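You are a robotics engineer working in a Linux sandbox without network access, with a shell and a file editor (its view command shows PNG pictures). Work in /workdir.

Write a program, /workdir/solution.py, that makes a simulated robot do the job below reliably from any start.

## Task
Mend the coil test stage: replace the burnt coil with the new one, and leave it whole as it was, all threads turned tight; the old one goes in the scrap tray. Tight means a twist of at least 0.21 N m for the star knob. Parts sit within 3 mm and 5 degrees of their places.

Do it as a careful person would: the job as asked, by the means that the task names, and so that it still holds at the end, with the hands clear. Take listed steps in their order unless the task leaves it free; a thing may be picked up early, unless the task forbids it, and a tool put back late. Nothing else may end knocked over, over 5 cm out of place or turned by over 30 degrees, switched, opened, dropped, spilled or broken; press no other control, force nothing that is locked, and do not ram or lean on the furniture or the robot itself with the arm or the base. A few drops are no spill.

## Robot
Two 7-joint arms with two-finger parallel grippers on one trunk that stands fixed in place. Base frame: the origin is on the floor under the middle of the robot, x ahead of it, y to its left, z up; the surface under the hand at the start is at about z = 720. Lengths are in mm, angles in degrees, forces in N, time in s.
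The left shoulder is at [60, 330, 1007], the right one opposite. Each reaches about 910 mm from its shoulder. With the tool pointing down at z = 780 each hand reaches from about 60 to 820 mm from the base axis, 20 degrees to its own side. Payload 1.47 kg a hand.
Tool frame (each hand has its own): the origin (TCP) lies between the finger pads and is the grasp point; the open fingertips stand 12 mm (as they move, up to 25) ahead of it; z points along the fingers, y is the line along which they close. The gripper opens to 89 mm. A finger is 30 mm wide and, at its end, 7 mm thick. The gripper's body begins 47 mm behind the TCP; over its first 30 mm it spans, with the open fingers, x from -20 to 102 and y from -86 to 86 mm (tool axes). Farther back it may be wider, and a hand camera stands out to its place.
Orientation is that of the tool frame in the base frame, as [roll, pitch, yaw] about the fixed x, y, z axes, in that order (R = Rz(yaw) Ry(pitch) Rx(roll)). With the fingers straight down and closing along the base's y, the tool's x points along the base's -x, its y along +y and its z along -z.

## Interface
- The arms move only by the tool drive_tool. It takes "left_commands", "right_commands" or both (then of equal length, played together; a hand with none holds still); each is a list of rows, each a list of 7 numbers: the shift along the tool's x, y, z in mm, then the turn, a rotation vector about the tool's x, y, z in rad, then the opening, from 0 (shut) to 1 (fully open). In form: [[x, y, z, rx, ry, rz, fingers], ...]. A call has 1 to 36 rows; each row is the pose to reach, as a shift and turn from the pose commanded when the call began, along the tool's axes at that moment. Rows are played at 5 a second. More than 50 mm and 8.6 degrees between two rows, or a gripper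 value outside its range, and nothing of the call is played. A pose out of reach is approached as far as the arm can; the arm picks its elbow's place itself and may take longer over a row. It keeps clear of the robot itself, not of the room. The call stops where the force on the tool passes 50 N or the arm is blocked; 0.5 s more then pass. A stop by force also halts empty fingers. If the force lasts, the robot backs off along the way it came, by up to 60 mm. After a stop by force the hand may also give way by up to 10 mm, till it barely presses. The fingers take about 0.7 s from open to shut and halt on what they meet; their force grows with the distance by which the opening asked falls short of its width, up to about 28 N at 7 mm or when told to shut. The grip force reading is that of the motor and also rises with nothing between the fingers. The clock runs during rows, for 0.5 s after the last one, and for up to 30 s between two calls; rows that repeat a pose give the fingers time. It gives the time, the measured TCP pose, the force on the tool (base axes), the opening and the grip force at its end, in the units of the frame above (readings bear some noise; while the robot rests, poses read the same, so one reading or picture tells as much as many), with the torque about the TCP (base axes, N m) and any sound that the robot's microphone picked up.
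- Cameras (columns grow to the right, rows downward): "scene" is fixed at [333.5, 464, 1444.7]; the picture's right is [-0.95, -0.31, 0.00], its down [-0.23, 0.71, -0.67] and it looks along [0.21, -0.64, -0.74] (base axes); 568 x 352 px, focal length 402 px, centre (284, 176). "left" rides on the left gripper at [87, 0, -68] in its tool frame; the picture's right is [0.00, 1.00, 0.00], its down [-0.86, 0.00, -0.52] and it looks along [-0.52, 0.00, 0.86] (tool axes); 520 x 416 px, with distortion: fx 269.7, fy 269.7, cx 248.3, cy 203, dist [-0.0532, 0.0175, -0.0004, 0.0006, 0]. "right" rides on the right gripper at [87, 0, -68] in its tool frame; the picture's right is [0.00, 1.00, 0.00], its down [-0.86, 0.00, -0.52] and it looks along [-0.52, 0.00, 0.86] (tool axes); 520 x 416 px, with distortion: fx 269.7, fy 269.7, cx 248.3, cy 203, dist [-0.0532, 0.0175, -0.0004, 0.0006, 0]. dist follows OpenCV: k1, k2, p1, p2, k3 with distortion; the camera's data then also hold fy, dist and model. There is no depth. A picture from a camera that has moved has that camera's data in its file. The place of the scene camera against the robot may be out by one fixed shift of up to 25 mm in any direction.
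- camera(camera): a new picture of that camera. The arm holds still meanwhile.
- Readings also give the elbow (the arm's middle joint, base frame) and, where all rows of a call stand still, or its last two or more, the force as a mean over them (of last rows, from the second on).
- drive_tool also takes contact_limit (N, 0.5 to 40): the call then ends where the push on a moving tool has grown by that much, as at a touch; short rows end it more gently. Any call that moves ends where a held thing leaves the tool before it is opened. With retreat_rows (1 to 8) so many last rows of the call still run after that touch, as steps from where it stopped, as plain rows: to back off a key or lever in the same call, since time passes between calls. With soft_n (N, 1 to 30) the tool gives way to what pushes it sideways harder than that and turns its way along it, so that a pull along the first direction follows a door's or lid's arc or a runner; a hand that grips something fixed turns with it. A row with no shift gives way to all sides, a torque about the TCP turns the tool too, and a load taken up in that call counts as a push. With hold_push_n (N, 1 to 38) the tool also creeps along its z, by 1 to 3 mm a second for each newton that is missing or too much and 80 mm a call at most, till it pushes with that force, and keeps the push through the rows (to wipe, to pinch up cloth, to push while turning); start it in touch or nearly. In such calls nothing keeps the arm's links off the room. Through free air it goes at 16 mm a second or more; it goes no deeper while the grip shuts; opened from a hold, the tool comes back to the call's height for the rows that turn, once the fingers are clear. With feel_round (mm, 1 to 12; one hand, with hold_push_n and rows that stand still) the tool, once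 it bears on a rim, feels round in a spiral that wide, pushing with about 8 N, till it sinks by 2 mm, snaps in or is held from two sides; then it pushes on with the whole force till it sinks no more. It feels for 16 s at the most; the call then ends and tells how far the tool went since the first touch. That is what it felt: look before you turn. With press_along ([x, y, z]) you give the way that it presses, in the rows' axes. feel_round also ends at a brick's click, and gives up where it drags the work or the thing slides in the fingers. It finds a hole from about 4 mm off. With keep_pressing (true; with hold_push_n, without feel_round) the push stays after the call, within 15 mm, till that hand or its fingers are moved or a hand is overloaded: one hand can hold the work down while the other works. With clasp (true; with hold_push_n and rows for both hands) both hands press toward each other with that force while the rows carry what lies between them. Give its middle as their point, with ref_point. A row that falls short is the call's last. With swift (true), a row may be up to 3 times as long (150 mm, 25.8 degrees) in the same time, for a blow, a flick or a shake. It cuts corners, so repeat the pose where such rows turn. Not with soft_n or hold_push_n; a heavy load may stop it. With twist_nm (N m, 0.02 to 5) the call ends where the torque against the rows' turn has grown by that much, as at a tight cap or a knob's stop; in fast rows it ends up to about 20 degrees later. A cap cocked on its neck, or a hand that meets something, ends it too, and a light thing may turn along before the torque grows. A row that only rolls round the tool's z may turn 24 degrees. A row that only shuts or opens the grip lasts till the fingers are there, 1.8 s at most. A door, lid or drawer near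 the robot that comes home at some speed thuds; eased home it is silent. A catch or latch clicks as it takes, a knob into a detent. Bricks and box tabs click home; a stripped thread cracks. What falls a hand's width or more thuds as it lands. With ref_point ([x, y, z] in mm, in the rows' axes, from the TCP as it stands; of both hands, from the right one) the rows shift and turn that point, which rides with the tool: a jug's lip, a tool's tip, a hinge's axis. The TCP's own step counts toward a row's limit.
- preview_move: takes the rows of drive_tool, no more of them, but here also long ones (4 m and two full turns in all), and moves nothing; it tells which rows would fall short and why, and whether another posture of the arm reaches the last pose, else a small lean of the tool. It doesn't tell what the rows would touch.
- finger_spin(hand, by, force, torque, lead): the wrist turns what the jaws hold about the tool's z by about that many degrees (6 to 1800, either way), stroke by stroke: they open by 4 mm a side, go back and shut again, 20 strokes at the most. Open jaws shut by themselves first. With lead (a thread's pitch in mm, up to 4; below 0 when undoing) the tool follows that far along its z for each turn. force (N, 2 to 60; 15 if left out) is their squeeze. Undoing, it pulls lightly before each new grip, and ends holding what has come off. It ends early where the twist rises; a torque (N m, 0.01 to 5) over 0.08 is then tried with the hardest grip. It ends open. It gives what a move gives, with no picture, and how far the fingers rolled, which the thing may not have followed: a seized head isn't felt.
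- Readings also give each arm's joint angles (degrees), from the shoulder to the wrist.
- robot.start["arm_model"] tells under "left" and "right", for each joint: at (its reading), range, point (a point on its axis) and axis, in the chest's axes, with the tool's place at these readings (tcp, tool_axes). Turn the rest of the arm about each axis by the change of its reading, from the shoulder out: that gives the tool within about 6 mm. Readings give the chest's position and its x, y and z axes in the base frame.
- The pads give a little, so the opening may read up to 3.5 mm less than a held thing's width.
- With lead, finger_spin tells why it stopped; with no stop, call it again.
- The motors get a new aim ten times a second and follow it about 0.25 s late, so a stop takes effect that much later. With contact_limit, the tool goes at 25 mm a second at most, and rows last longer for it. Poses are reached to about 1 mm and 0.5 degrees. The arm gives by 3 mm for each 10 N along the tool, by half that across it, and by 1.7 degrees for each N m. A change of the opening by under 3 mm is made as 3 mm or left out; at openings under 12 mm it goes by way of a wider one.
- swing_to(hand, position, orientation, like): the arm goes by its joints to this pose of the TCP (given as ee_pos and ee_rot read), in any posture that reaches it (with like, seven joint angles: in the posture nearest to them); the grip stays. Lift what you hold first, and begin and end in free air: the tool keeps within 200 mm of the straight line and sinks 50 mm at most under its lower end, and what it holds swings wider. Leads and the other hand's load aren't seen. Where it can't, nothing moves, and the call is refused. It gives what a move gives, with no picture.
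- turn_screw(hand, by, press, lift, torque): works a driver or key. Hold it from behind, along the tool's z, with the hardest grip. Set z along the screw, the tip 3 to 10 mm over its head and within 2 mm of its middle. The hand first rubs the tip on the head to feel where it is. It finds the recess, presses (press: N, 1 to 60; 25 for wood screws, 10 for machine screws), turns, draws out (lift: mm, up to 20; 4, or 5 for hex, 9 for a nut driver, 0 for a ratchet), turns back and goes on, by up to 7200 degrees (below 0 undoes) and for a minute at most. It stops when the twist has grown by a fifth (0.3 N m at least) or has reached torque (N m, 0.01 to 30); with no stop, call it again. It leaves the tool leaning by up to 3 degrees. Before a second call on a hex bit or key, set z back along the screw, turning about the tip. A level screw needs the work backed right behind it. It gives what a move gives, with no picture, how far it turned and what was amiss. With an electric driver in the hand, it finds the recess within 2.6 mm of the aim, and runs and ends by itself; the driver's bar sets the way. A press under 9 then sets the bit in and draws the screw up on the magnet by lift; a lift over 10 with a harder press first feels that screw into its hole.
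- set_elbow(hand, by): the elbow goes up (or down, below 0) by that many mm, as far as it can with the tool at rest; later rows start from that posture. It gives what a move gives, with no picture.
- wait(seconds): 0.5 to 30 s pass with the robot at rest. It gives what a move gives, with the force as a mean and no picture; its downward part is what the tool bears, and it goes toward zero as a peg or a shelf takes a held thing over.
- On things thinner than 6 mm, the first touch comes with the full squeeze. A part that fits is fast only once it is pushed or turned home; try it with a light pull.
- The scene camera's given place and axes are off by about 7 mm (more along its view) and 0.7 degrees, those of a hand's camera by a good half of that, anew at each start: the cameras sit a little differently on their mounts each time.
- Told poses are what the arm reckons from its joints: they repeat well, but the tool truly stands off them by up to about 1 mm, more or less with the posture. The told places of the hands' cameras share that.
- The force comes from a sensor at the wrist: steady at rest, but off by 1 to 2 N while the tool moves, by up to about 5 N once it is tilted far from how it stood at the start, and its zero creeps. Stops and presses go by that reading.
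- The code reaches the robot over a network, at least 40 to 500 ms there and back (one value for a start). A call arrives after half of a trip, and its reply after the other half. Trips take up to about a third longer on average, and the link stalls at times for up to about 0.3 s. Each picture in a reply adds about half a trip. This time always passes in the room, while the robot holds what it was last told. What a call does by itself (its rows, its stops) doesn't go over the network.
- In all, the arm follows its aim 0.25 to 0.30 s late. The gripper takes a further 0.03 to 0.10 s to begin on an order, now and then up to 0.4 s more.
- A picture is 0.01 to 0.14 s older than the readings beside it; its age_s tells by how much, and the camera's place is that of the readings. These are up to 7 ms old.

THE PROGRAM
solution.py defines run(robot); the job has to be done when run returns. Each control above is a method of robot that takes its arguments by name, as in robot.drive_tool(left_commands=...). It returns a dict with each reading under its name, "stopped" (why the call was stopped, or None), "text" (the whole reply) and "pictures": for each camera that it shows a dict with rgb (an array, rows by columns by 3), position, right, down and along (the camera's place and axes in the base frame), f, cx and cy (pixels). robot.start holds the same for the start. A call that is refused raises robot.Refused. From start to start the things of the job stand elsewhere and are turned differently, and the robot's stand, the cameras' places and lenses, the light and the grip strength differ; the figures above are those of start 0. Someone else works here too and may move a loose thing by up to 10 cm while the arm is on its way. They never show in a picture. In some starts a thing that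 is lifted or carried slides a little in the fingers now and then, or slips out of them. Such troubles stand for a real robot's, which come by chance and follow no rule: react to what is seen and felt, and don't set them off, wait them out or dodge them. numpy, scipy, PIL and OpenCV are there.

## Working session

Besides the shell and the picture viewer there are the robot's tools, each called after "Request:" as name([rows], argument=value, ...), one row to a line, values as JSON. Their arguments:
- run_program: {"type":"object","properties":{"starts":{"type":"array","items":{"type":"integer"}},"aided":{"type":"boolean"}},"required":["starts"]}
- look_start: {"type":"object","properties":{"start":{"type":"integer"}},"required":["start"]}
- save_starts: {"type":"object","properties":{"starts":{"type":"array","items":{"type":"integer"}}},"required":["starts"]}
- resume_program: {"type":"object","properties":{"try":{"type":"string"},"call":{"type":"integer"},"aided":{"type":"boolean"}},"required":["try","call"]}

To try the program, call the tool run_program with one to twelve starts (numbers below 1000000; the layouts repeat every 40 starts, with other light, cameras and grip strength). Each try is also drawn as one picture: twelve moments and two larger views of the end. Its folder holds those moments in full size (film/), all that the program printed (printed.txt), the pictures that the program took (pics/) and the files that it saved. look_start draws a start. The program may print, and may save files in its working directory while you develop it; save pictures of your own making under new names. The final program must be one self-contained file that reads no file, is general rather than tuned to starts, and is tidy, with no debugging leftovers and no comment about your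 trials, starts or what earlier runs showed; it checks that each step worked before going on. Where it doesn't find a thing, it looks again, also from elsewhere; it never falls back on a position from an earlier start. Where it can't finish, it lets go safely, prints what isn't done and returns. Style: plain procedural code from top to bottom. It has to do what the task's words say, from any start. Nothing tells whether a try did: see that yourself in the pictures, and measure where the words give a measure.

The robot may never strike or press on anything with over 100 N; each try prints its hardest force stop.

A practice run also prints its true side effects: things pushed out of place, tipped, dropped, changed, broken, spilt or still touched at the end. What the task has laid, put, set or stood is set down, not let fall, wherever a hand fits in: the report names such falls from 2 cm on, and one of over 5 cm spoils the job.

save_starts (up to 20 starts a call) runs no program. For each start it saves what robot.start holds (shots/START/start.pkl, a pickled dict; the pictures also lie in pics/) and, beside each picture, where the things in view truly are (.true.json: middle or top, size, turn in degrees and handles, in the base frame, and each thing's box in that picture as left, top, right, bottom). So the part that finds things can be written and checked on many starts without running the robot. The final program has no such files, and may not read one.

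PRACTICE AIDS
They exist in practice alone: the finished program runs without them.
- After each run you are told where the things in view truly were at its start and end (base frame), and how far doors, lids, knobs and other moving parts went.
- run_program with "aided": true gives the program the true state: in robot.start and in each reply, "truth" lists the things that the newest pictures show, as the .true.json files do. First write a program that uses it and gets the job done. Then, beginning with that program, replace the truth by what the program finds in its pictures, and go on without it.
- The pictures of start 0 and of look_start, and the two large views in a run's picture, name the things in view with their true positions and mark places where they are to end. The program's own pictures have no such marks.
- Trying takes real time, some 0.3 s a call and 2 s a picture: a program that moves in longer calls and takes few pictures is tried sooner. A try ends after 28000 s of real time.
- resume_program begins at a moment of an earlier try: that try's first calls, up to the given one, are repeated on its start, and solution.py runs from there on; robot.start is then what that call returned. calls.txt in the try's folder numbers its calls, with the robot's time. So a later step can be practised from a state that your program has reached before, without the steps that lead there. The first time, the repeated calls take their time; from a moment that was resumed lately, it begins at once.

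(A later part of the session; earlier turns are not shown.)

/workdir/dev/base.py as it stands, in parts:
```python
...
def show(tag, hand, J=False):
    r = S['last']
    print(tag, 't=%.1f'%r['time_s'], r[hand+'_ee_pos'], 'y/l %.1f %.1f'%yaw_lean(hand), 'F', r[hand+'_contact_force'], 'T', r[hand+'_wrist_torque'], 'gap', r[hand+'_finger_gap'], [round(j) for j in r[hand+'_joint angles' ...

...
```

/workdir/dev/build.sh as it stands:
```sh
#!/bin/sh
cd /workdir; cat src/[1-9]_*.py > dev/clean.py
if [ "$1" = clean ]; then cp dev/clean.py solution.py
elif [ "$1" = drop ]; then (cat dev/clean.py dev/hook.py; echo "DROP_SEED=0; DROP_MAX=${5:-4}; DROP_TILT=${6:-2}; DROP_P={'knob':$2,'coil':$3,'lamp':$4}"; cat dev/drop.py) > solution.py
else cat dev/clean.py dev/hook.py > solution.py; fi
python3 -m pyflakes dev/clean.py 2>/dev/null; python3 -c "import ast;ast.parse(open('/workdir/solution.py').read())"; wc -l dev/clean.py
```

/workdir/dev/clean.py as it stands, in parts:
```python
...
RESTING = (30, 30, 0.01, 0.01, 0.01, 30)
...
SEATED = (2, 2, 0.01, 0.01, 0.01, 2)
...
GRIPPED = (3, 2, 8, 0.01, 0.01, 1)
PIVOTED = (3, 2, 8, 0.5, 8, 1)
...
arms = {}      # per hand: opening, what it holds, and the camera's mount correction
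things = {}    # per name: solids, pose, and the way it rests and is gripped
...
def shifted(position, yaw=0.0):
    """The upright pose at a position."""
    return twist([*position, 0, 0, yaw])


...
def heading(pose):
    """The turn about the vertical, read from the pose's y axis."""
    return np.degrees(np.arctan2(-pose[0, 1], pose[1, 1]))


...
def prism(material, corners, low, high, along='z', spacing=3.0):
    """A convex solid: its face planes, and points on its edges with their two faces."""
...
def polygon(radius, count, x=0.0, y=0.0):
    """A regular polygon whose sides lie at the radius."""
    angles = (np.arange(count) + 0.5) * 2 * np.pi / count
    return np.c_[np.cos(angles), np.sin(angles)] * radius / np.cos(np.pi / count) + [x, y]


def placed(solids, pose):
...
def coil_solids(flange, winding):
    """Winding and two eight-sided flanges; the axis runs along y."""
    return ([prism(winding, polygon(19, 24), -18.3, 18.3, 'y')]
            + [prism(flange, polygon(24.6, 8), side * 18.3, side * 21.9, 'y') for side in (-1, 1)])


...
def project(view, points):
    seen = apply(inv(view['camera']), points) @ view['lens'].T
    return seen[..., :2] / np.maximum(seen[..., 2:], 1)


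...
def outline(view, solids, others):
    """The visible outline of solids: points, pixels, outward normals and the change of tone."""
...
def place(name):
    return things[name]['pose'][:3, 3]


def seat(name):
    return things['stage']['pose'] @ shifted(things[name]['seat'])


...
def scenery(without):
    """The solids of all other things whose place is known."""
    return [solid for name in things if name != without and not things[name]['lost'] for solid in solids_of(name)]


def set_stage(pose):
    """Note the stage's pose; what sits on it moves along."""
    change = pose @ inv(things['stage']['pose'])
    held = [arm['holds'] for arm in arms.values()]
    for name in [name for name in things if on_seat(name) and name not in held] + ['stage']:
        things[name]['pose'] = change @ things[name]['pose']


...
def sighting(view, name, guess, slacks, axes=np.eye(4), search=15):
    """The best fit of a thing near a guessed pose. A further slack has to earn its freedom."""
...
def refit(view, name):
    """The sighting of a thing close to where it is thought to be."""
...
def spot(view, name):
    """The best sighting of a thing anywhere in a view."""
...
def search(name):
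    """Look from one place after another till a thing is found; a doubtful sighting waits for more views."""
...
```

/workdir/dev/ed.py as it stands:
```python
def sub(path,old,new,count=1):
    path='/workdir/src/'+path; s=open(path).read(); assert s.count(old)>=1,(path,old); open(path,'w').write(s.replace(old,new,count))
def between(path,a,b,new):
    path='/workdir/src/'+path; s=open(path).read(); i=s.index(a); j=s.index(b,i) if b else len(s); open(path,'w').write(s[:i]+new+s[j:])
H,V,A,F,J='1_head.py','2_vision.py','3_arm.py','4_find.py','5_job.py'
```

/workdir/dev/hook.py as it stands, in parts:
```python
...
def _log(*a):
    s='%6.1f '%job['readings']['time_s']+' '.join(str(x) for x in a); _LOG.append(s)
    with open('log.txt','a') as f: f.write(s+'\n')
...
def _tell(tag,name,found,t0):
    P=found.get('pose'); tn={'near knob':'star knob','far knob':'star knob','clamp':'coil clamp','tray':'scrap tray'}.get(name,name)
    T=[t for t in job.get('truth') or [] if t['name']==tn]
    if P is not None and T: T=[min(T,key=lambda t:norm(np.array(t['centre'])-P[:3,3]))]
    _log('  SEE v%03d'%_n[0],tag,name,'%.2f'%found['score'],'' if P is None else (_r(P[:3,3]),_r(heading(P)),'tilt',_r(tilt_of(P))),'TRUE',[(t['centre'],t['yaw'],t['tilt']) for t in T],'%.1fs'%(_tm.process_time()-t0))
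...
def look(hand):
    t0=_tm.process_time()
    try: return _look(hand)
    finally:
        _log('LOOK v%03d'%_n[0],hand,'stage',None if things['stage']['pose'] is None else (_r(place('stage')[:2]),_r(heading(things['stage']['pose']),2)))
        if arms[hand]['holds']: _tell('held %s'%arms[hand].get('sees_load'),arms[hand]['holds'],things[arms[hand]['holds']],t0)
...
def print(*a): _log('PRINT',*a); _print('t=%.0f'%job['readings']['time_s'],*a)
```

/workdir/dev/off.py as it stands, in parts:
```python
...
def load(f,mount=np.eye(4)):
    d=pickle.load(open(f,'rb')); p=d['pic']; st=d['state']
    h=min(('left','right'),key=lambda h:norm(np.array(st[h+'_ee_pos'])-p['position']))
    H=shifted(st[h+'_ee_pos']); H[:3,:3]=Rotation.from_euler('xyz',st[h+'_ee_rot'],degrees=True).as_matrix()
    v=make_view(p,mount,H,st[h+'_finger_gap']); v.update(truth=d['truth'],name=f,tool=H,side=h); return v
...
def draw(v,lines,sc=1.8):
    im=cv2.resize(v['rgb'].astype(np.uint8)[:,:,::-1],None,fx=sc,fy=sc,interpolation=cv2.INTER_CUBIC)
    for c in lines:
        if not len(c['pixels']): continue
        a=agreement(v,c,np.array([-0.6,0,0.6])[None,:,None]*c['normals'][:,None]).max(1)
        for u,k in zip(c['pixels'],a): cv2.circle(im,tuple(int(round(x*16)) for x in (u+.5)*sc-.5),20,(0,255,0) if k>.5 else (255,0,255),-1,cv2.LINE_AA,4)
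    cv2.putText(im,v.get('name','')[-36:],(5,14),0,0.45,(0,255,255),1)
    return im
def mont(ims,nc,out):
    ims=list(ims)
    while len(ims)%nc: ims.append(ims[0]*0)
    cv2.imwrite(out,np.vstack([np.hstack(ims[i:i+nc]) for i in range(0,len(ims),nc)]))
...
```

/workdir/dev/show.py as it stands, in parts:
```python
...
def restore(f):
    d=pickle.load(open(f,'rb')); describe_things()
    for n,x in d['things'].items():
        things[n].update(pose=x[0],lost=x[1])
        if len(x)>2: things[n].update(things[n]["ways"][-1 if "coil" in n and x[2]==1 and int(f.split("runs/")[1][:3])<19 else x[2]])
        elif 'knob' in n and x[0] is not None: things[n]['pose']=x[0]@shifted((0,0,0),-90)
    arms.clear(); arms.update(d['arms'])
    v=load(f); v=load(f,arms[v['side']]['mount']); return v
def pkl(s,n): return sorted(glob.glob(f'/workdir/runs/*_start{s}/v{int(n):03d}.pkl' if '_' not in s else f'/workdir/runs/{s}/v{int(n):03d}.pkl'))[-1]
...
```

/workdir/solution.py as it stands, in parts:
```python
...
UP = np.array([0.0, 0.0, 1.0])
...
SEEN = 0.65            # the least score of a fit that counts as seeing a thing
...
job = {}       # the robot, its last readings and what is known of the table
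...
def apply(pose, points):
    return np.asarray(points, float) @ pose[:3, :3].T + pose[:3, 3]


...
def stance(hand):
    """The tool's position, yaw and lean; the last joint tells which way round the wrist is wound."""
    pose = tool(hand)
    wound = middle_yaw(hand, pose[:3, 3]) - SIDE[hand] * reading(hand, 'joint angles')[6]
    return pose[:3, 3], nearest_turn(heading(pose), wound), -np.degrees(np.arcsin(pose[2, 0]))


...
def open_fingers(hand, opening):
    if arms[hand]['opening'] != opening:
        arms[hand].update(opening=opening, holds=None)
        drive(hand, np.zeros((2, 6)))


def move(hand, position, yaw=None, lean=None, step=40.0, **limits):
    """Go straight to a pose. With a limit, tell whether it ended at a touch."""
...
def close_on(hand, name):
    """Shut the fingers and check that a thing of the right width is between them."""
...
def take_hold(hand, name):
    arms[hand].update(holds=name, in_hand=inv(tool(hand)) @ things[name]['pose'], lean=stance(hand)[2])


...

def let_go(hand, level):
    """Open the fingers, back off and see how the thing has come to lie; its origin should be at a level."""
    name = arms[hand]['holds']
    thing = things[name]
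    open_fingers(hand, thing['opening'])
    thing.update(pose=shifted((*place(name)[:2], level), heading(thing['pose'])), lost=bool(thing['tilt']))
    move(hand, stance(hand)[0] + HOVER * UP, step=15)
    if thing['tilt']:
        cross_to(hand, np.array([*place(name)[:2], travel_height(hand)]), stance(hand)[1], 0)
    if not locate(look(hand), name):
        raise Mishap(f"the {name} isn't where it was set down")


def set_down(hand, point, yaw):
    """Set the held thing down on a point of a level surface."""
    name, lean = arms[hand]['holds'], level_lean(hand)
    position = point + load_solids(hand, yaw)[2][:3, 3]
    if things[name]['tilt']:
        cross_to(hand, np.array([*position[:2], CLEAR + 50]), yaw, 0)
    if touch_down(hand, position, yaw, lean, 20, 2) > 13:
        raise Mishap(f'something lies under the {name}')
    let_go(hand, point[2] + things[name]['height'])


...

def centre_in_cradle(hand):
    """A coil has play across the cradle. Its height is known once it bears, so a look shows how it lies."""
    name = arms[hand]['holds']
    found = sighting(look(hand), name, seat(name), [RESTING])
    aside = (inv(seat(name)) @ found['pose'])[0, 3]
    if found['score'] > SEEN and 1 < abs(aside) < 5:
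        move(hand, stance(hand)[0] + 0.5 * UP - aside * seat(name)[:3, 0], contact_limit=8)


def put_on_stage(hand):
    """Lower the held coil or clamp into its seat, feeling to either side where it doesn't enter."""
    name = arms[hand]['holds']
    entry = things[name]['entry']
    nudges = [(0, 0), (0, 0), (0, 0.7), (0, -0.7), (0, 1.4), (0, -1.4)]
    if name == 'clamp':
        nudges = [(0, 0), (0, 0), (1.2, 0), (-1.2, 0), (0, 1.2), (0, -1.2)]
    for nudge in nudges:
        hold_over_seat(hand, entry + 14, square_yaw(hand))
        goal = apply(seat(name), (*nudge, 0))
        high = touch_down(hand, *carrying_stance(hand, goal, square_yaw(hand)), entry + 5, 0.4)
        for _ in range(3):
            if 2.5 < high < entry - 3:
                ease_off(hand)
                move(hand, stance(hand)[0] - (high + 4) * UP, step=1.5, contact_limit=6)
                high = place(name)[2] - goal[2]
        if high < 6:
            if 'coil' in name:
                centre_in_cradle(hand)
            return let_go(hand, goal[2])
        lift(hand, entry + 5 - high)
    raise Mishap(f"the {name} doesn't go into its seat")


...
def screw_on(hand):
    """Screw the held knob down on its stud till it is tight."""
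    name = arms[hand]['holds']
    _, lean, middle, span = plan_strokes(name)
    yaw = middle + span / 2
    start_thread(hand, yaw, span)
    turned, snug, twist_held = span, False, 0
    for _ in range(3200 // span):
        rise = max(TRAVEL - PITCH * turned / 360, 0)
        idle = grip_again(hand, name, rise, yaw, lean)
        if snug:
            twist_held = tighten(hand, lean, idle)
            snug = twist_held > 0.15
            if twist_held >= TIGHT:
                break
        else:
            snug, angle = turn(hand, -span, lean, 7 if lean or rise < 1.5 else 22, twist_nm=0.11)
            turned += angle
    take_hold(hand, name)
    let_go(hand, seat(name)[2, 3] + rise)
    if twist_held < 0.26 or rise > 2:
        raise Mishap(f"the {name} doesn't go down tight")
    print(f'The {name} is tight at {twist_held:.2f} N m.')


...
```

```bash
cd /workdir && export OMP_NUM_THREADS=1 OPENBLAS_NUM_THREADS=1 && cat > /tmp/ov.py <<'E'
exec(open('/workdir/dev/show.py').read().split("if __name__")[0])
ims=[]
for run,n in (('027_start314',26),('026_start305',24),('031_start412',26)):
    v=restore(pkl(run,n)); st=sighting(v,'stage',things['stage']['pose'],[RESTING],search=12); set_stage(st['pose'])
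    r=refit(v,'new coil'); print(run,(inv(seat('new coil'))@r['pose'])[:3,3].round(1),r['score'])
    for P in (r['pose'],seat('new coil')):
        line=outline(v,placed(things['new coil']['solids'],P),scenery('new coil'))
        im=draw(v,[line],5); c=(project(v,place('new coil'))*5).astype(int); ims.append(im[c[1]-280:c[1]+280,c[0]-280:c[0]+280].copy())
mont(ims[0::2]+ims[1::2],3,'/tmp/ov.png')
E
python3 /tmp/ov.py
```

```text
027_start314 [-2.   0.4  0. ] 0.9248163254955147
026_start305 [-1.7 -0.   0. ] 0.8990545131880261
031_start412 [-1.7 -0.6  0. ] 0.9028940824313878
```

View /tmp/ov.png

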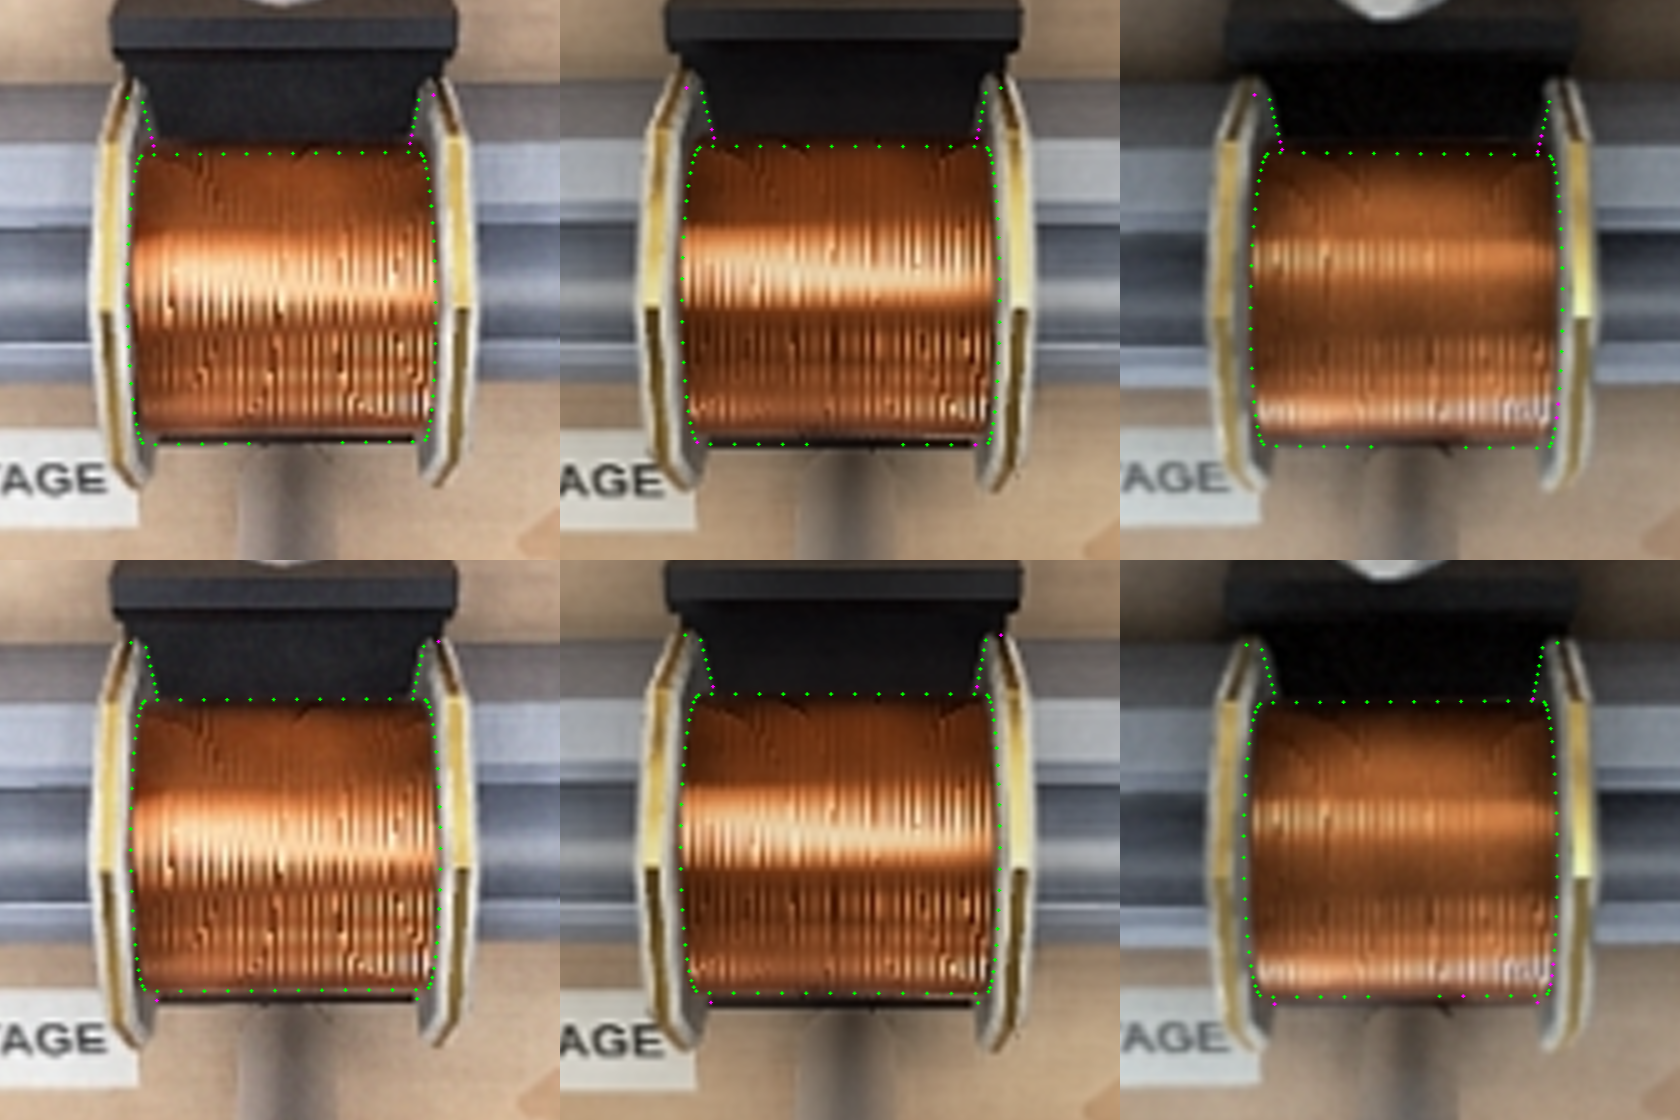

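```bash
cd /workdir && export OMP_NUM_THREADS=1 OPENBLAS_NUM_THREADS=1 && cat > dev/cradle.py <<'E'
exec(open('/workdir/dev/show.py').read().split("if __name__")[0])
import re,ast
def cases(prefixes):
    for r in sorted(sum([glob.glob(f'/workdir/runs/{p}_*') for p in prefixes],[])):
        L=open(r+'/log.txt').read()
        m=re.search(r'TRUTH burnt coil (\[.*?\])',L)
        if not m: continue
        ts=np.array(ast.literal_eval(m.group(1)))
        for m in re.finditer(r'SEE v(\d+) (held True|held False|refit) new coil .*TRUE \[\((\[.*?\]), (\S+), (\S+?)\)',L):
            t=np.array(ast.literal_eval(m.group(3)))-ts
            if norm(t[:2])<6 and float(m.group(5))<3: yield r.split('/')[-1],int(m.group(1)),('after' if m.group(2)=='refit' else 'in' if t[2]<6 else 'above'),t
def rims(r,a,b): return [prism('brass',polygon(r,8),s*a,s*b,'y') for s in (-1,1)]
base=coil_solids('white','copper')
MODELS={'base':base,'rim':base+rims(24.8,19.2,21.0),'rim2':base+rims(25,19.3,21.3)}
if __name__=='__main__':
    E={}
    for run,n,kind,t in cases(['025','026','027','028','031']):
        if kind=='above': continue
        v=restore(pkl(run,n)); things['new coil']['pose']=seat('new coil')
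        st=sighting(v,'stage',things['stage']['pose'],[RESTING],search=12); things['stage']['pose']=st['pose']
        for k,s in MODELS.items():
            things['new coil']['solids']=s
            f=sighting(v,'new coil',seat('new coil'),[RESTING if kind=='in' else SEATED]); e=(inv(seat('new coil'))@f['pose'])[:2,3]-t[:2]
            E.setdefault((kind,k),[]).append([*e,f['score'],t[2]])
    for k,e in sorted(E.items()):
        e=np.array(e); print(k,len(e),'mean',e.mean(0).round(2),'sd',e.std(0).round(2),'min',e.min(0).round(1),'max',e.max(0).round(1))
    print(np.sort(np.array(E['in','base'])[:,0]).round(1))
E
python3 dev/cradle.py
```

```text
('after', 'base') 49 mean [-0.45 -0.13  0.95  0.  ] sd [0.75 0.38 0.03 0.  ] min [-1.9 -1.1  0.9  0. ] max [1.  0.7 1.  0. ]
('after', 'rim') 49 mean [-0.37 -0.2   0.95  0.  ] sd [0.47 0.32 0.03 0.  ] min [-1.3 -0.7  0.9  0. ] max [0.9 0.5 1.  0. ]
('after', 'rim2') 49 mean [-0.3  -0.2   0.94  0.  ] sd [0.55 0.36 0.03 0.  ] min [-1.5 -0.9  0.9  0. ] max [1.  0.4 1.  0. ]
('in', 'base') 49 mean [-0.46 -0.09  0.89  0.  ] sd [0.38 0.5  0.05 0.  ] min [-1.4 -1.   0.7  0. ] max [0.3 1.  1.  0. ]
('in', 'rim') 49 mean [-0.48 -0.22  0.86  0.  ] sd [0.31 0.33 0.05 0.  ] min [-1.1 -0.8  0.8  0. ] max [0.2 0.7 1.  0. ]
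('in', 'rim2') 49 mean [-0.56 -0.26  0.9   0.  ] sd [0.34 0.38 0.04 0.  ] min [-1.4 -1.   0.8  0. ] max [0.2 0.9 1.  0. ]
[-1.4 -1.2 -1.2 -1.  -1.  -0.9 -0.9 -0.8 -0.8 -0.7 -0.7 -0.7 -0.7 -0.7
 -0.6 -0.6 -0.6 -0.6 -0.6 -0.6 -0.6 -0.6 -0.5 -0.5 -0.5 -0.5 -0.5 -0.5
 -0.4 -0.4 -0.3 -0.3 -0.3 -0.3 -0.3 -0.2 -0.2 -0.2 -0.2 -0.2 -0.1 -0.1
  0.1  0.1  0.1  0.2  0.2  0.2  0.3]
```

```bash
cd /workdir && export OMP_NUM_THREADS=1 OPENBLAS_NUM_THREADS=1 && sed -i "s/^    k=0$/    k=0; things['new coil']['solids']=things['new coil']['solids']+[prism('brass',polygon(24.8,8),s*19.2,s*21.0,'y') for s in (-1,1)]/" dev/offl.py && python3 dev/offl.py 030_start418:665:-50:345 030_start414:665:50:360 030_start412:615:50:345 | cut -c1-175; python3 - <<'E'
import glob,pickle,numpy as np
out=[]
for r in sorted(glob.glob('/workdir/runs/02[5-8]_*')+glob.glob('/workdir/runs/031_*')):
    fs=sorted(glob.glob(r+'/v*.pkl'))[-12:]; seq=[]
    for f in fs:
        T=pickle.load(open(f,'rb'))['truth'] or []
        c=[t['centre'] for t in T if t['name']=='new coil']
        if c and abs(c[0][2]-761)<1: seq.append(int((c[0][0]-615+25)%50-25))
    out.append(r[-7:]+':'+''.join(str(s) if s>=0 else '-' for s in seq))
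print(' '.join(out))
E
```

```text
030_start418
left mount [ 2.6  1.8 -5.5] [-0.57  0.25  0.06] stage [-0.8 -1.1] 0.91
right mount [ 0.6 -2.8  9.2] [-0.19 -0.15  0.21] stage [-0.8  0.5] 0.91
347 right tcp [-2.2 -0.9 68. ] stage [-0.8  0.5] 0.94 | [-0.2 -1.3 39. ] pitch 0.0 s0.80 | [-0.1 -1.2 39. ] pitch 0.0 s0.80 | [-0.2 -1.3 39. ] pitch 0.3 s0.81
355 right tcp [-3.4  0.8 29.3] stage [-0.9  0.5] 0.97 | [-1.6  0.5  0. ] pitch -0.0 s0.80 | [-1.5  0.5  0. ] pitch -0.0 s0.80 | [-1.1  0.4  0.7] pitch -0.0 s0.83
360 right tcp [-1.9  1.5 76. ] stage [-1.   0.5] 0.95 | [ 1.  -0.3 -0. ] pitch -0.0 s0.96 | [ 0.8 -0.2 -0. ] pitch 0.0 s0.97 | [ 1.5 -0.3  1.6] pitch 2.3 s0.94
378 right tcp [-2.9 -0.4 90.1] stage [-1.   0.6] 0.92 | [ 1.2 -0.3  0. ] pitch 0.0 s0.73 | [ 0.9 -0.3  0. ] pitch 0.0 s0.72 | [2.3 0.  1.9] pitch 0.8 s0.73
385 right tcp [ -1.6   0.3 109.3] stage [-0.8  0.5] 0.95 | [ 1.6 -0.3 -0. ] pitch 0.0 s0.88 | [ 1.3 -0.3 -0. ] pitch 0.0 s0.91 | [ 2.4 -0.3  1. ] pitch 1.2 s0.86
402 right tcp [51.4 -2.6 86.6] stage [-0.7 -0. ] 0.91 | [ 0.9 -0.4 -0. ] pitch 0.0 s0.87 | [ 0.7 -0.4 -0. ] pitch 0.0 s0.88 | [ 1.  -0.3 -0.1] pitch 0.5 s0.91
518 right tcp [ 50.4  -3.  110.6] stage [-1.3  0.3] 0.95 | [ 1.  -0.9  0. ] pitch -0.0 s0.85 | [ 0.9 -0.9  0. ] pitch -0.0 s0.85 | [ 1.3 -0.7  0.9] pitch 1.2 s0.85
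534 right tcp [-55.2  -1.2  84.8] stage [-0.7  0.5] 0.93 | [ 1.  -0.8  0. ] pitch -0.0 s0.89 | [ 0.6 -1.   0. ] pitch -0.0 s0.83 | [-0.5 -0.2  2.4] pitch -0.1 s0.85
608 right tcp [-54.1   0.2 108.2] stage [-0.7  0.1] 0.91 | [ 1.2  0.4 -0. ] pitch 0.0 s0.86 | [ 1.4 -0.1 -0. ] pitch 0.0 s0.92 | [ 1.8 -0.3  0.6] pitch -0.7 s0.95
030_start414
right mount [-0.1  5.5 -1.5] [0.34 0.09 0.14] stage [-0.4  1.5] 0.91
left mount [-0.5 -1.8 -1.1] [-0.09  0.1  -0.19] stage [-1.3 -0.7] 0.9
368 right tcp [-2.1  0.1 68.1] stage [-0.3  1.8] 0.94 | [ 0.  -1.6 39. ] pitch -0.0 s0.84 | [-0.  -1.6 39. ] pitch -0.0 s0.84 | [ 0.1 -1.7 39. ] pitch -1.7 s0.85
382 right tcp [-3.2  0.6 30.8] stage [-0.6  1.3] 0.96 | [-2.  -0.7 -0. ] pitch -0.0 s0.85 | [-2.  -0.4 -0. ] pitch -0.0 s0.87 | [-0.8 -0.7  1.4] pitch -2.4 s0.91
388 right tcp [-1.1  0.6 75.9] stage [-0.4  1.5] 0.96 | [ 0.7  0.2 -0. ] pitch -0.0 s0.97 | [ 0.7  0.2 -0. ] pitch -0.0 s0.97 | [ 0.6  0.2 -0.1] pitch 1.0 s0.95
406 left tcp [-1.9  1.1 92.7] stage [-1.4 -0.7] 0.90 | [1.4 0.1 0. ] pitch -0.0 s0.76 | [1.4 0.1 0. ] pitch -0.0 s0.76 | [1.7 0.1 0.3] pitch 1.7 s0.76
414 left tcp [ -2.1  -0.9 107.6] stage [-1.4 -0.6] 0.94 | [1.8 0.2 0. ] pitch 0.0 s0.87 | [1.4 0.2 0. ] pitch 0.0 s0.88 | [ 1.3  0.2 -0.7] pitch 0.6 s0.87
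430 left tcp [48.7 -1.7 88.5] stage [-1.3 -1. ] 0.97 | [-14.    0.7  -0. ] pitch 0.0 s0.58 | [-0.3  0.8 -0. ] pitch 0.0 s0.26 | [-5.2  2.1 10.6] pitch -1.0 s0.37
549 left tcp [ 48.3  -1.8 109.6] stage [-1.6 -1. ] 0.91 | [-9.4 -4.8 -0. ] pitch 0.0 s0.54 | [ 0.4 -0.6 -0. ] pitch -0.0 s0.59 | [ 0.2 -0.5  2.3] pitch 0.2 s0.62
565 left tcp [-54.6  -1.8  86. ] stage [-1.4 -0.8] 0.86 | [ 1.8 -0.2  0. ] pitch -0.0 s0.85 | [ 1.5 -0.   0. ] pitch -0.0 s0.84 | [1.3 0.3 1.5] pitch 0.3 s0.87
640 left tcp [-54.9  -0.8 109.4] stage [-1.4 -0.6] 0.92 | [ 2.3  0.9 -0. ] pitch 0.0 s0.81 | [ 1.8  0.3 -0. ] pitch 0.0 s0.89 | [1.9 0.4 2.5] pitch -0.1 s0.88
030_start412
right mount [ 0.3 -2.4  5.5] [ 0.07 -0.21  0.05] stage [-0.3  1.4] 0.91
left mount [ 2.  -2.1 -6.5] [-0.2  -0.01 -0.16] stage [1.  0.3] 0.9
348 left tcp [-1.   0.1 68.7] stage [1.2 0.3] 0.93 | [ 1.8 -0.2 39. ] pitch 0.0 s0.81 | [ 1.7 -0.1 39. ] pitch 0.0 s0.81 | [ 1.1 -0.1 38.2] pitch 0.3 s0.79
365 left tcp [-2.5 -0.2 33.2] stage [1.1 0.3] 0.93 | [-3.6 -0.6  0. ] pitch -0.0 s0.92 | [-2.5 -0.7  0. ] pitch -0.0 s0.85 | [-2.8 -0.6  1.4] pitch -2.4 s0.97
370 left tcp [ 0.9  0.1 78.7] stage [1.  0.3] 0.93 | [2.  0.2 0. ] pitch 0.0 s0.88 | [ 1.9  0.2 -0. ] pitch 0.0 s0.88 | [3.8 0.5 2.9] pitch 0.2 s0.89
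388 left tcp [ 0.   0.4 92. ] stage [0.9 0.6] 0.90 | [3.6 0.5 0. ] pitch -0.0 s0.71 | [1.9 0.4 0. ] pitch -0.0 s0.74 | [4.7 0.4 2.1] pitch 1.5 s0.70
404 left tcp [  1.    0.6 108.1] stage [0.7 0.5] 0.94 | [ 5.4  0.8 -0. ] pitch 0.0 s0.75 | [ 2.4  0.6 -0. ] pitch 0.0 s0.85 | [4.7 0.6 2.3] pitch -0.0 s0.79
421 left tcp [53.9 -0.6 87.6] stage [1.1 0.4] 0.83 | [ 2.3  0.7 -0. ] pitch 0.0 s0.88 | [ 1.7 -0.2 -0. ] pitch 0.0 s0.91 | [ 0.7 -0.6 -3.6] pitch -1.7 s0.84
492 left tcp [ 53.5  -0.9 109.5] stage [0.7 0. ] 0.89 | [2.4 1.3 0. ] pitch -0.0 s0.86 | [1.4 1.  0. ] pitch -0.0 s0.84 | [ 0.5  0.  -4.9] pitch -0.5 s0.90
510 left tcp [-53.3  -0.1  87.2] stage [0.6 0.3] 0.90 | [ 2.9 -0.3 -0. ] pitch 0.0 s0.85 | [ 2.3  0.  -0. ] pitch 0.0 s0.86 | [2.2 0.5 1.6] pitch -0.4 s0.89
595 left tcp [-53.1   0.4 108.9] stage [0.7 0.4] 0.93 | [ 2.7  0.2 -0. ] pitch -0.0 s0.91 | [ 2.6  0.2 -0. ] pitch -0.0 s0.91 | [2.8 0.5 1.7] pitch -0.4 s0.87
tart284:00000000000 tart292:00000000000 tart293:111111111111 tart294:-00000000000 tart295:2---------- tart296:000000000000 tart297:00000000000 tart298:00000000000 tart299:11111111111 tart300: tart301:00000000000 tart302:-0000000000 tart300:10000000 tart303:00000000000 tart304:1---------- tart305:00000000000 tart306:111111111111 tart307:10000000000 tart308:11111111111 tart309:10000000000 tart310:11111111111 tart311:00000000000 tart312:000000000000 tart313:-0000000000 tart314:-0000000000 tart315:00000000000 tart316:00000000000 tart317:00000000000 tart318:11111111111 tart319:111111111111 tart320:00000000000 tart321:-1111111111 tart322:1---------- tart323:----------- tart324:11111111111 tart325:-0000000000 tart321:-11111111111 tart326:11111111111 tart327:20000000000 tart328:00000000000 tart329:000000000000 tart330:-0000000000 tart331:00000000000 tart332:11111111111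 tart333:-0000000000 tart334:-0000000000 tart335:000000000000 tart336:11111111111 tart412:000000000000 tart414:000000000000 tart418:111111111111
```

```bash
cd /workdir && export OMP_NUM_THREADS=1 OPENBLAS_NUM_THREADS=1 && cat > dev/rimtest.py <<'E'
exec(open('/workdir/dev/cradle.py').read().rsplit("if __name__",1)[0])
del MODELS['rim2']
E={}
for r in sorted(sum([glob.glob(f'/workdir/runs/{p}_*') for p in sys.argv[1:]],[])):
    if not os.path.exists(r+'/log.txt'): continue
    L=open(r+'/log.txt').read(); seen=set()
    for m in re.finditer(r'SEE v(\d+) (held True|held False|refit|spot) new coil .*TRUE \[\((\[.*?\]), (\S+), (\S+?)\)',L):
        n,kind=int(m.group(1)),m.group(2)[:4]
        if (n,kind) in seen or (kind=='spot' and n<3): continue
        seen.add((n,kind)); t=np.array(ast.literal_eval(m.group(3))); row=[]
        for k,s in MODELS.items():
            v=restore(pkl(r.split('/')[-1],n)); things['new coil']['solids']=s; arm=arms[v['side']]
            try:
                if kind=='held': f=sighting(v,'new coil',v['tool']@arm['in_hand'],[GRIPPED,PIVOTED],shifted((0,0,0),heading(v['tool'])),24)
                elif kind=='refi': f=refit(v,'new coil')
                else: f=spot(v,'new coil')
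            except Exception as e: f=None
            if f is None: break
            row.append([*(f['pose'][:3,3]-t if 'pose' in f else [99]*3),f['score']])
        if len(row)==2:
            E.setdefault(kind,[]).append(row)
            if abs(row[0][3]-row[1][3])>0.1 or abs(norm(row[0][:3])-norm(row[1][:3]))>3: print(r[-12:],n,kind,'tilt',m.group(5),np.round(row,2).tolist(),flush=True)
for k,e in E.items():
    e=np.array(e); ok=(norm(e[:,:,:3],axis=2)<8).all(1)
    for i,mn in enumerate(MODELS): print(k,mn,len(e),ok.sum(),'mean',e[ok,i].mean(0).round(2),'sd',e[ok,i].std(0).round(2),'minscore',e[ok,i,3].min().round(2),'bad',(norm(e[:,i,:3],axis=1)>=8).sum())
E
(timeout 560 python3 dev/rimtest.py 025 026 031 > /tmp/r1.txt 2>&1 &) ; timeout 560 python3 dev/rimtest.py 027 028 022 023 > /tmp/r2.txt 2>&1; sleep 5; cat /tmp/r1.txt /tmp/r2.txt | cut -c1-170
```

```text
025_start298 21 refi tilt 0 [[-0.27, -0.7, 0.0, 0.9], [-1.04, -0.68, -0.0, 0.78]]
025_start300 12 spot tilt 0 [[62.81, 187.07, 0.0, 0.38], [66.77, 173.16, -3.0, 0.4]]
025_start300 24 spot tilt 0 [[63.37, 186.25, 0.0, 0.37], [56.6, 183.32, 0.0, 0.37]]
025_start300 44 spot tilt 0 [[38.77, 346.0, 0.0, 0.39], [58.92, 187.47, 0.0, 0.36]]
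025_start300 64 spot tilt 0 [[35.74, 341.53, -3.0, 0.41], [34.41, 198.69, -0.0, 0.39]]
026_start306 11 spot tilt 0 [[35.58, 177.1, 8.0, 0.27], [35.32, 180.83, 12.43, 0.33]]
026_start309 21 refi tilt 0 [[1.31, 1.14, 0.0, 0.93], [0.96, 1.28, 0.0, 0.8]]
refi base 58 57 mean [ 0.06  0.08 -0.    0.93] sd [1.03 0.81 0.   0.04] minscore 0.86 bad 1
refi rim 58 57 mean [0.09 0.07 0.05 0.92] sd [0.99 0.79 0.41 0.05] minscore 0.78 bad 1
held base 52 52 mean [0.32 0.08 0.54 0.87] sd [1.06 0.86 0.95 0.05] minscore 0.77 bad 0
held rim 52 52 mean [ 0.43 -0.01  0.8   0.86] sd [0.79 0.82 0.56 0.04] minscore 0.78 bad 0
spot base 28 12 mean [0.47 0.08 0.   0.93] sd [0.94 0.52 0.   0.05] minscore 0.84 bad 16
spot rim 28 12 mean [ 0.48  0.   -0.    0.92] sd [0.99 0.52 0.   0.05] minscore 0.82 bad 16
027_start314 21 refi tilt 0 [[55.63, 10.08, 0.0, 0.14], [50.36, 0.58, 0.0, 0.19]]
027_start317 21 refi tilt 0 [[-1.13, 0.18, 0.0, 0.92], [-1.18, 0.19, -0.0, 0.79]]
027_start318 11 spot tilt 0 [[0.95, -0.56, 0.0, 0.75], [0.48, 0.75, 0.0, 0.64]]
027_start321 21 refi tilt 0 [[-0.15, -0.58, 0.0, 0.88], [-0.28, -0.97, 0.0, 0.77]]
027_start321 28 refi tilt 0 [[0.55, -0.13, -0.0, 0.89], [0.43, -0.13, -0.0, 0.79]]
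027_start321 29 refi tilt 0 [[0.55, -0.11, -0.0, 0.91], [0.44, -0.1, -0.0, 0.8]]
027_start321 31 held tilt 0 [[2.6, -0.5, 3.1, 0.74], [-0.41, -0.49, 0.54, 0.8]]
028_start333 23 held tilt 0 [[4.04, -0.03, 2.86, 0.81], [1.45, 0.0, 0.6, 0.83]]
refi base 63 62 mean [-0.06 -0.07 -0.    0.92] sd [0.87 0.71 0.   0.04] minscore 0.84 bad 1
refi rim 63 62 mean [-0.07 -0.13 -0.    0.91] sd [0.76 0.69 0.   0.05] minscore 0.77 bad 1
held base 56 56 mean [ 0.58 -0.12  1.04  0.84] sd [1.26 0.77 1.26 0.06] minscore 0.68 bad 0
held rim 56 56 mean [ 0.22 -0.18  0.74  0.83] sd [0.74 0.63 0.6  0.05] minscore 0.73 bad 0
spot base 27 21 mean [-0.15 -0.12  0.    0.91] sd [0.56 0.79 0.   0.05] minscore 0.75 bad 6
spot rim 27 21 mean [-0.15  0.05 -0.    0.9 ] sd [0.53 0.75 0.   0.07] minscore 0.64 bad 6
```

```bash
cd /workdir && python3 - <<'E'
exec(open('/workdir/dev/ed.py').read())
s=open(J).read()
a=s.index('def centre_in_cradle'); b=s.index('def put_on_stage')
s=s[:a]+'''def centre_in_cradle(hand, name):
    """A coil has play across the cradle: let it settle, see how it lies, and slide it to the middle."""
    for _ in range(3):
        open_fingers(hand, things[name]['opening'])
        seen = believe(name, sighting(look(hand), name, seat(name), [RESTING]))
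        aside = apply(inv(seat(name)), place(name))[0]
        if not (seen and 1.2 < abs(aside) < 7):
            return
        close_on(hand, name)
        take_hold(hand, name)
        move(hand, stance(hand)[0] + 0.5 * UP - aside * seat(name)[:3, 0], contact_limit=8)


'''+s[b:]
open(J,'w').write(s)
sub(J,'''def let_go(hand, level):
    """Open the fingers, back off and see how the thing has come to lie; its origin should be at a level."""
    name = arms[hand]['holds']
''','''def let_go(hand, name, level):
    """Open the fingers, back off and see how a thing has come to lie; its origin should be at a level."""
''')
sub(J,"let_go(hand, point[2] + things[name]['height'])","let_go(hand, name, point[2] + things[name]['height'])")
sub(J,"""                centre_in_cradle(hand)
            return let_go(hand, goal[2])""","""                centre_in_cradle(hand, name)
            return let_go(hand, name, goal[2])""")
sub(J,"let_go(hand, seat(name)[2, 3] + rise)","let_go(hand, name, seat(name)[2, 3] + rise)")
E
grep -n "let_go\|centre_in" src/*.py dev/drop.py dev/hook.py; sh dev/build.sh; cat >> solution.py <<'E'
_td=touch_down
def touch_down(hand,position,yaw,lean,start,within):
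    if arms[hand]['holds']=='new coil' and start==30:
        d=np.random.default_rng(int(job['readings']['time_s']*10)).choice([-3.5,-2,2,3.5]); _log('OFFSET',d); position=position+[d,0,0]
    return _td(hand,position,yaw,lean,start,within)
_bel=believe
def believe(name,found,least=SEEN):
    if name=='new coil' and 'pose' in found and any(f.name=='centre_in_cradle' for f in _tb.extract_stack()): _tell('cradle',name,found,0)
    return _bel(name,found,least)
E
```

```text
src/5_job.py:215:def let_go(hand, level):
src/5_job.py:236:    let_go(hand, point[2] + things[name]['height'])
src/5_job.py:291:def centre_in_cradle(hand):
src/5_job.py:318:                centre_in_cradle(hand)
src/5_job.py:319:            return let_go(hand, goal[2])
src/5_job.py:428:    let_go(hand, seat(name)[2, 3] + rise)
1433 dev/clean.pyTraceback (most recent call last):
  File "<stdin>", line 2, in <module>
FileNotFoundError: [Errno 2] No such file or directory: '5_job.py'
```

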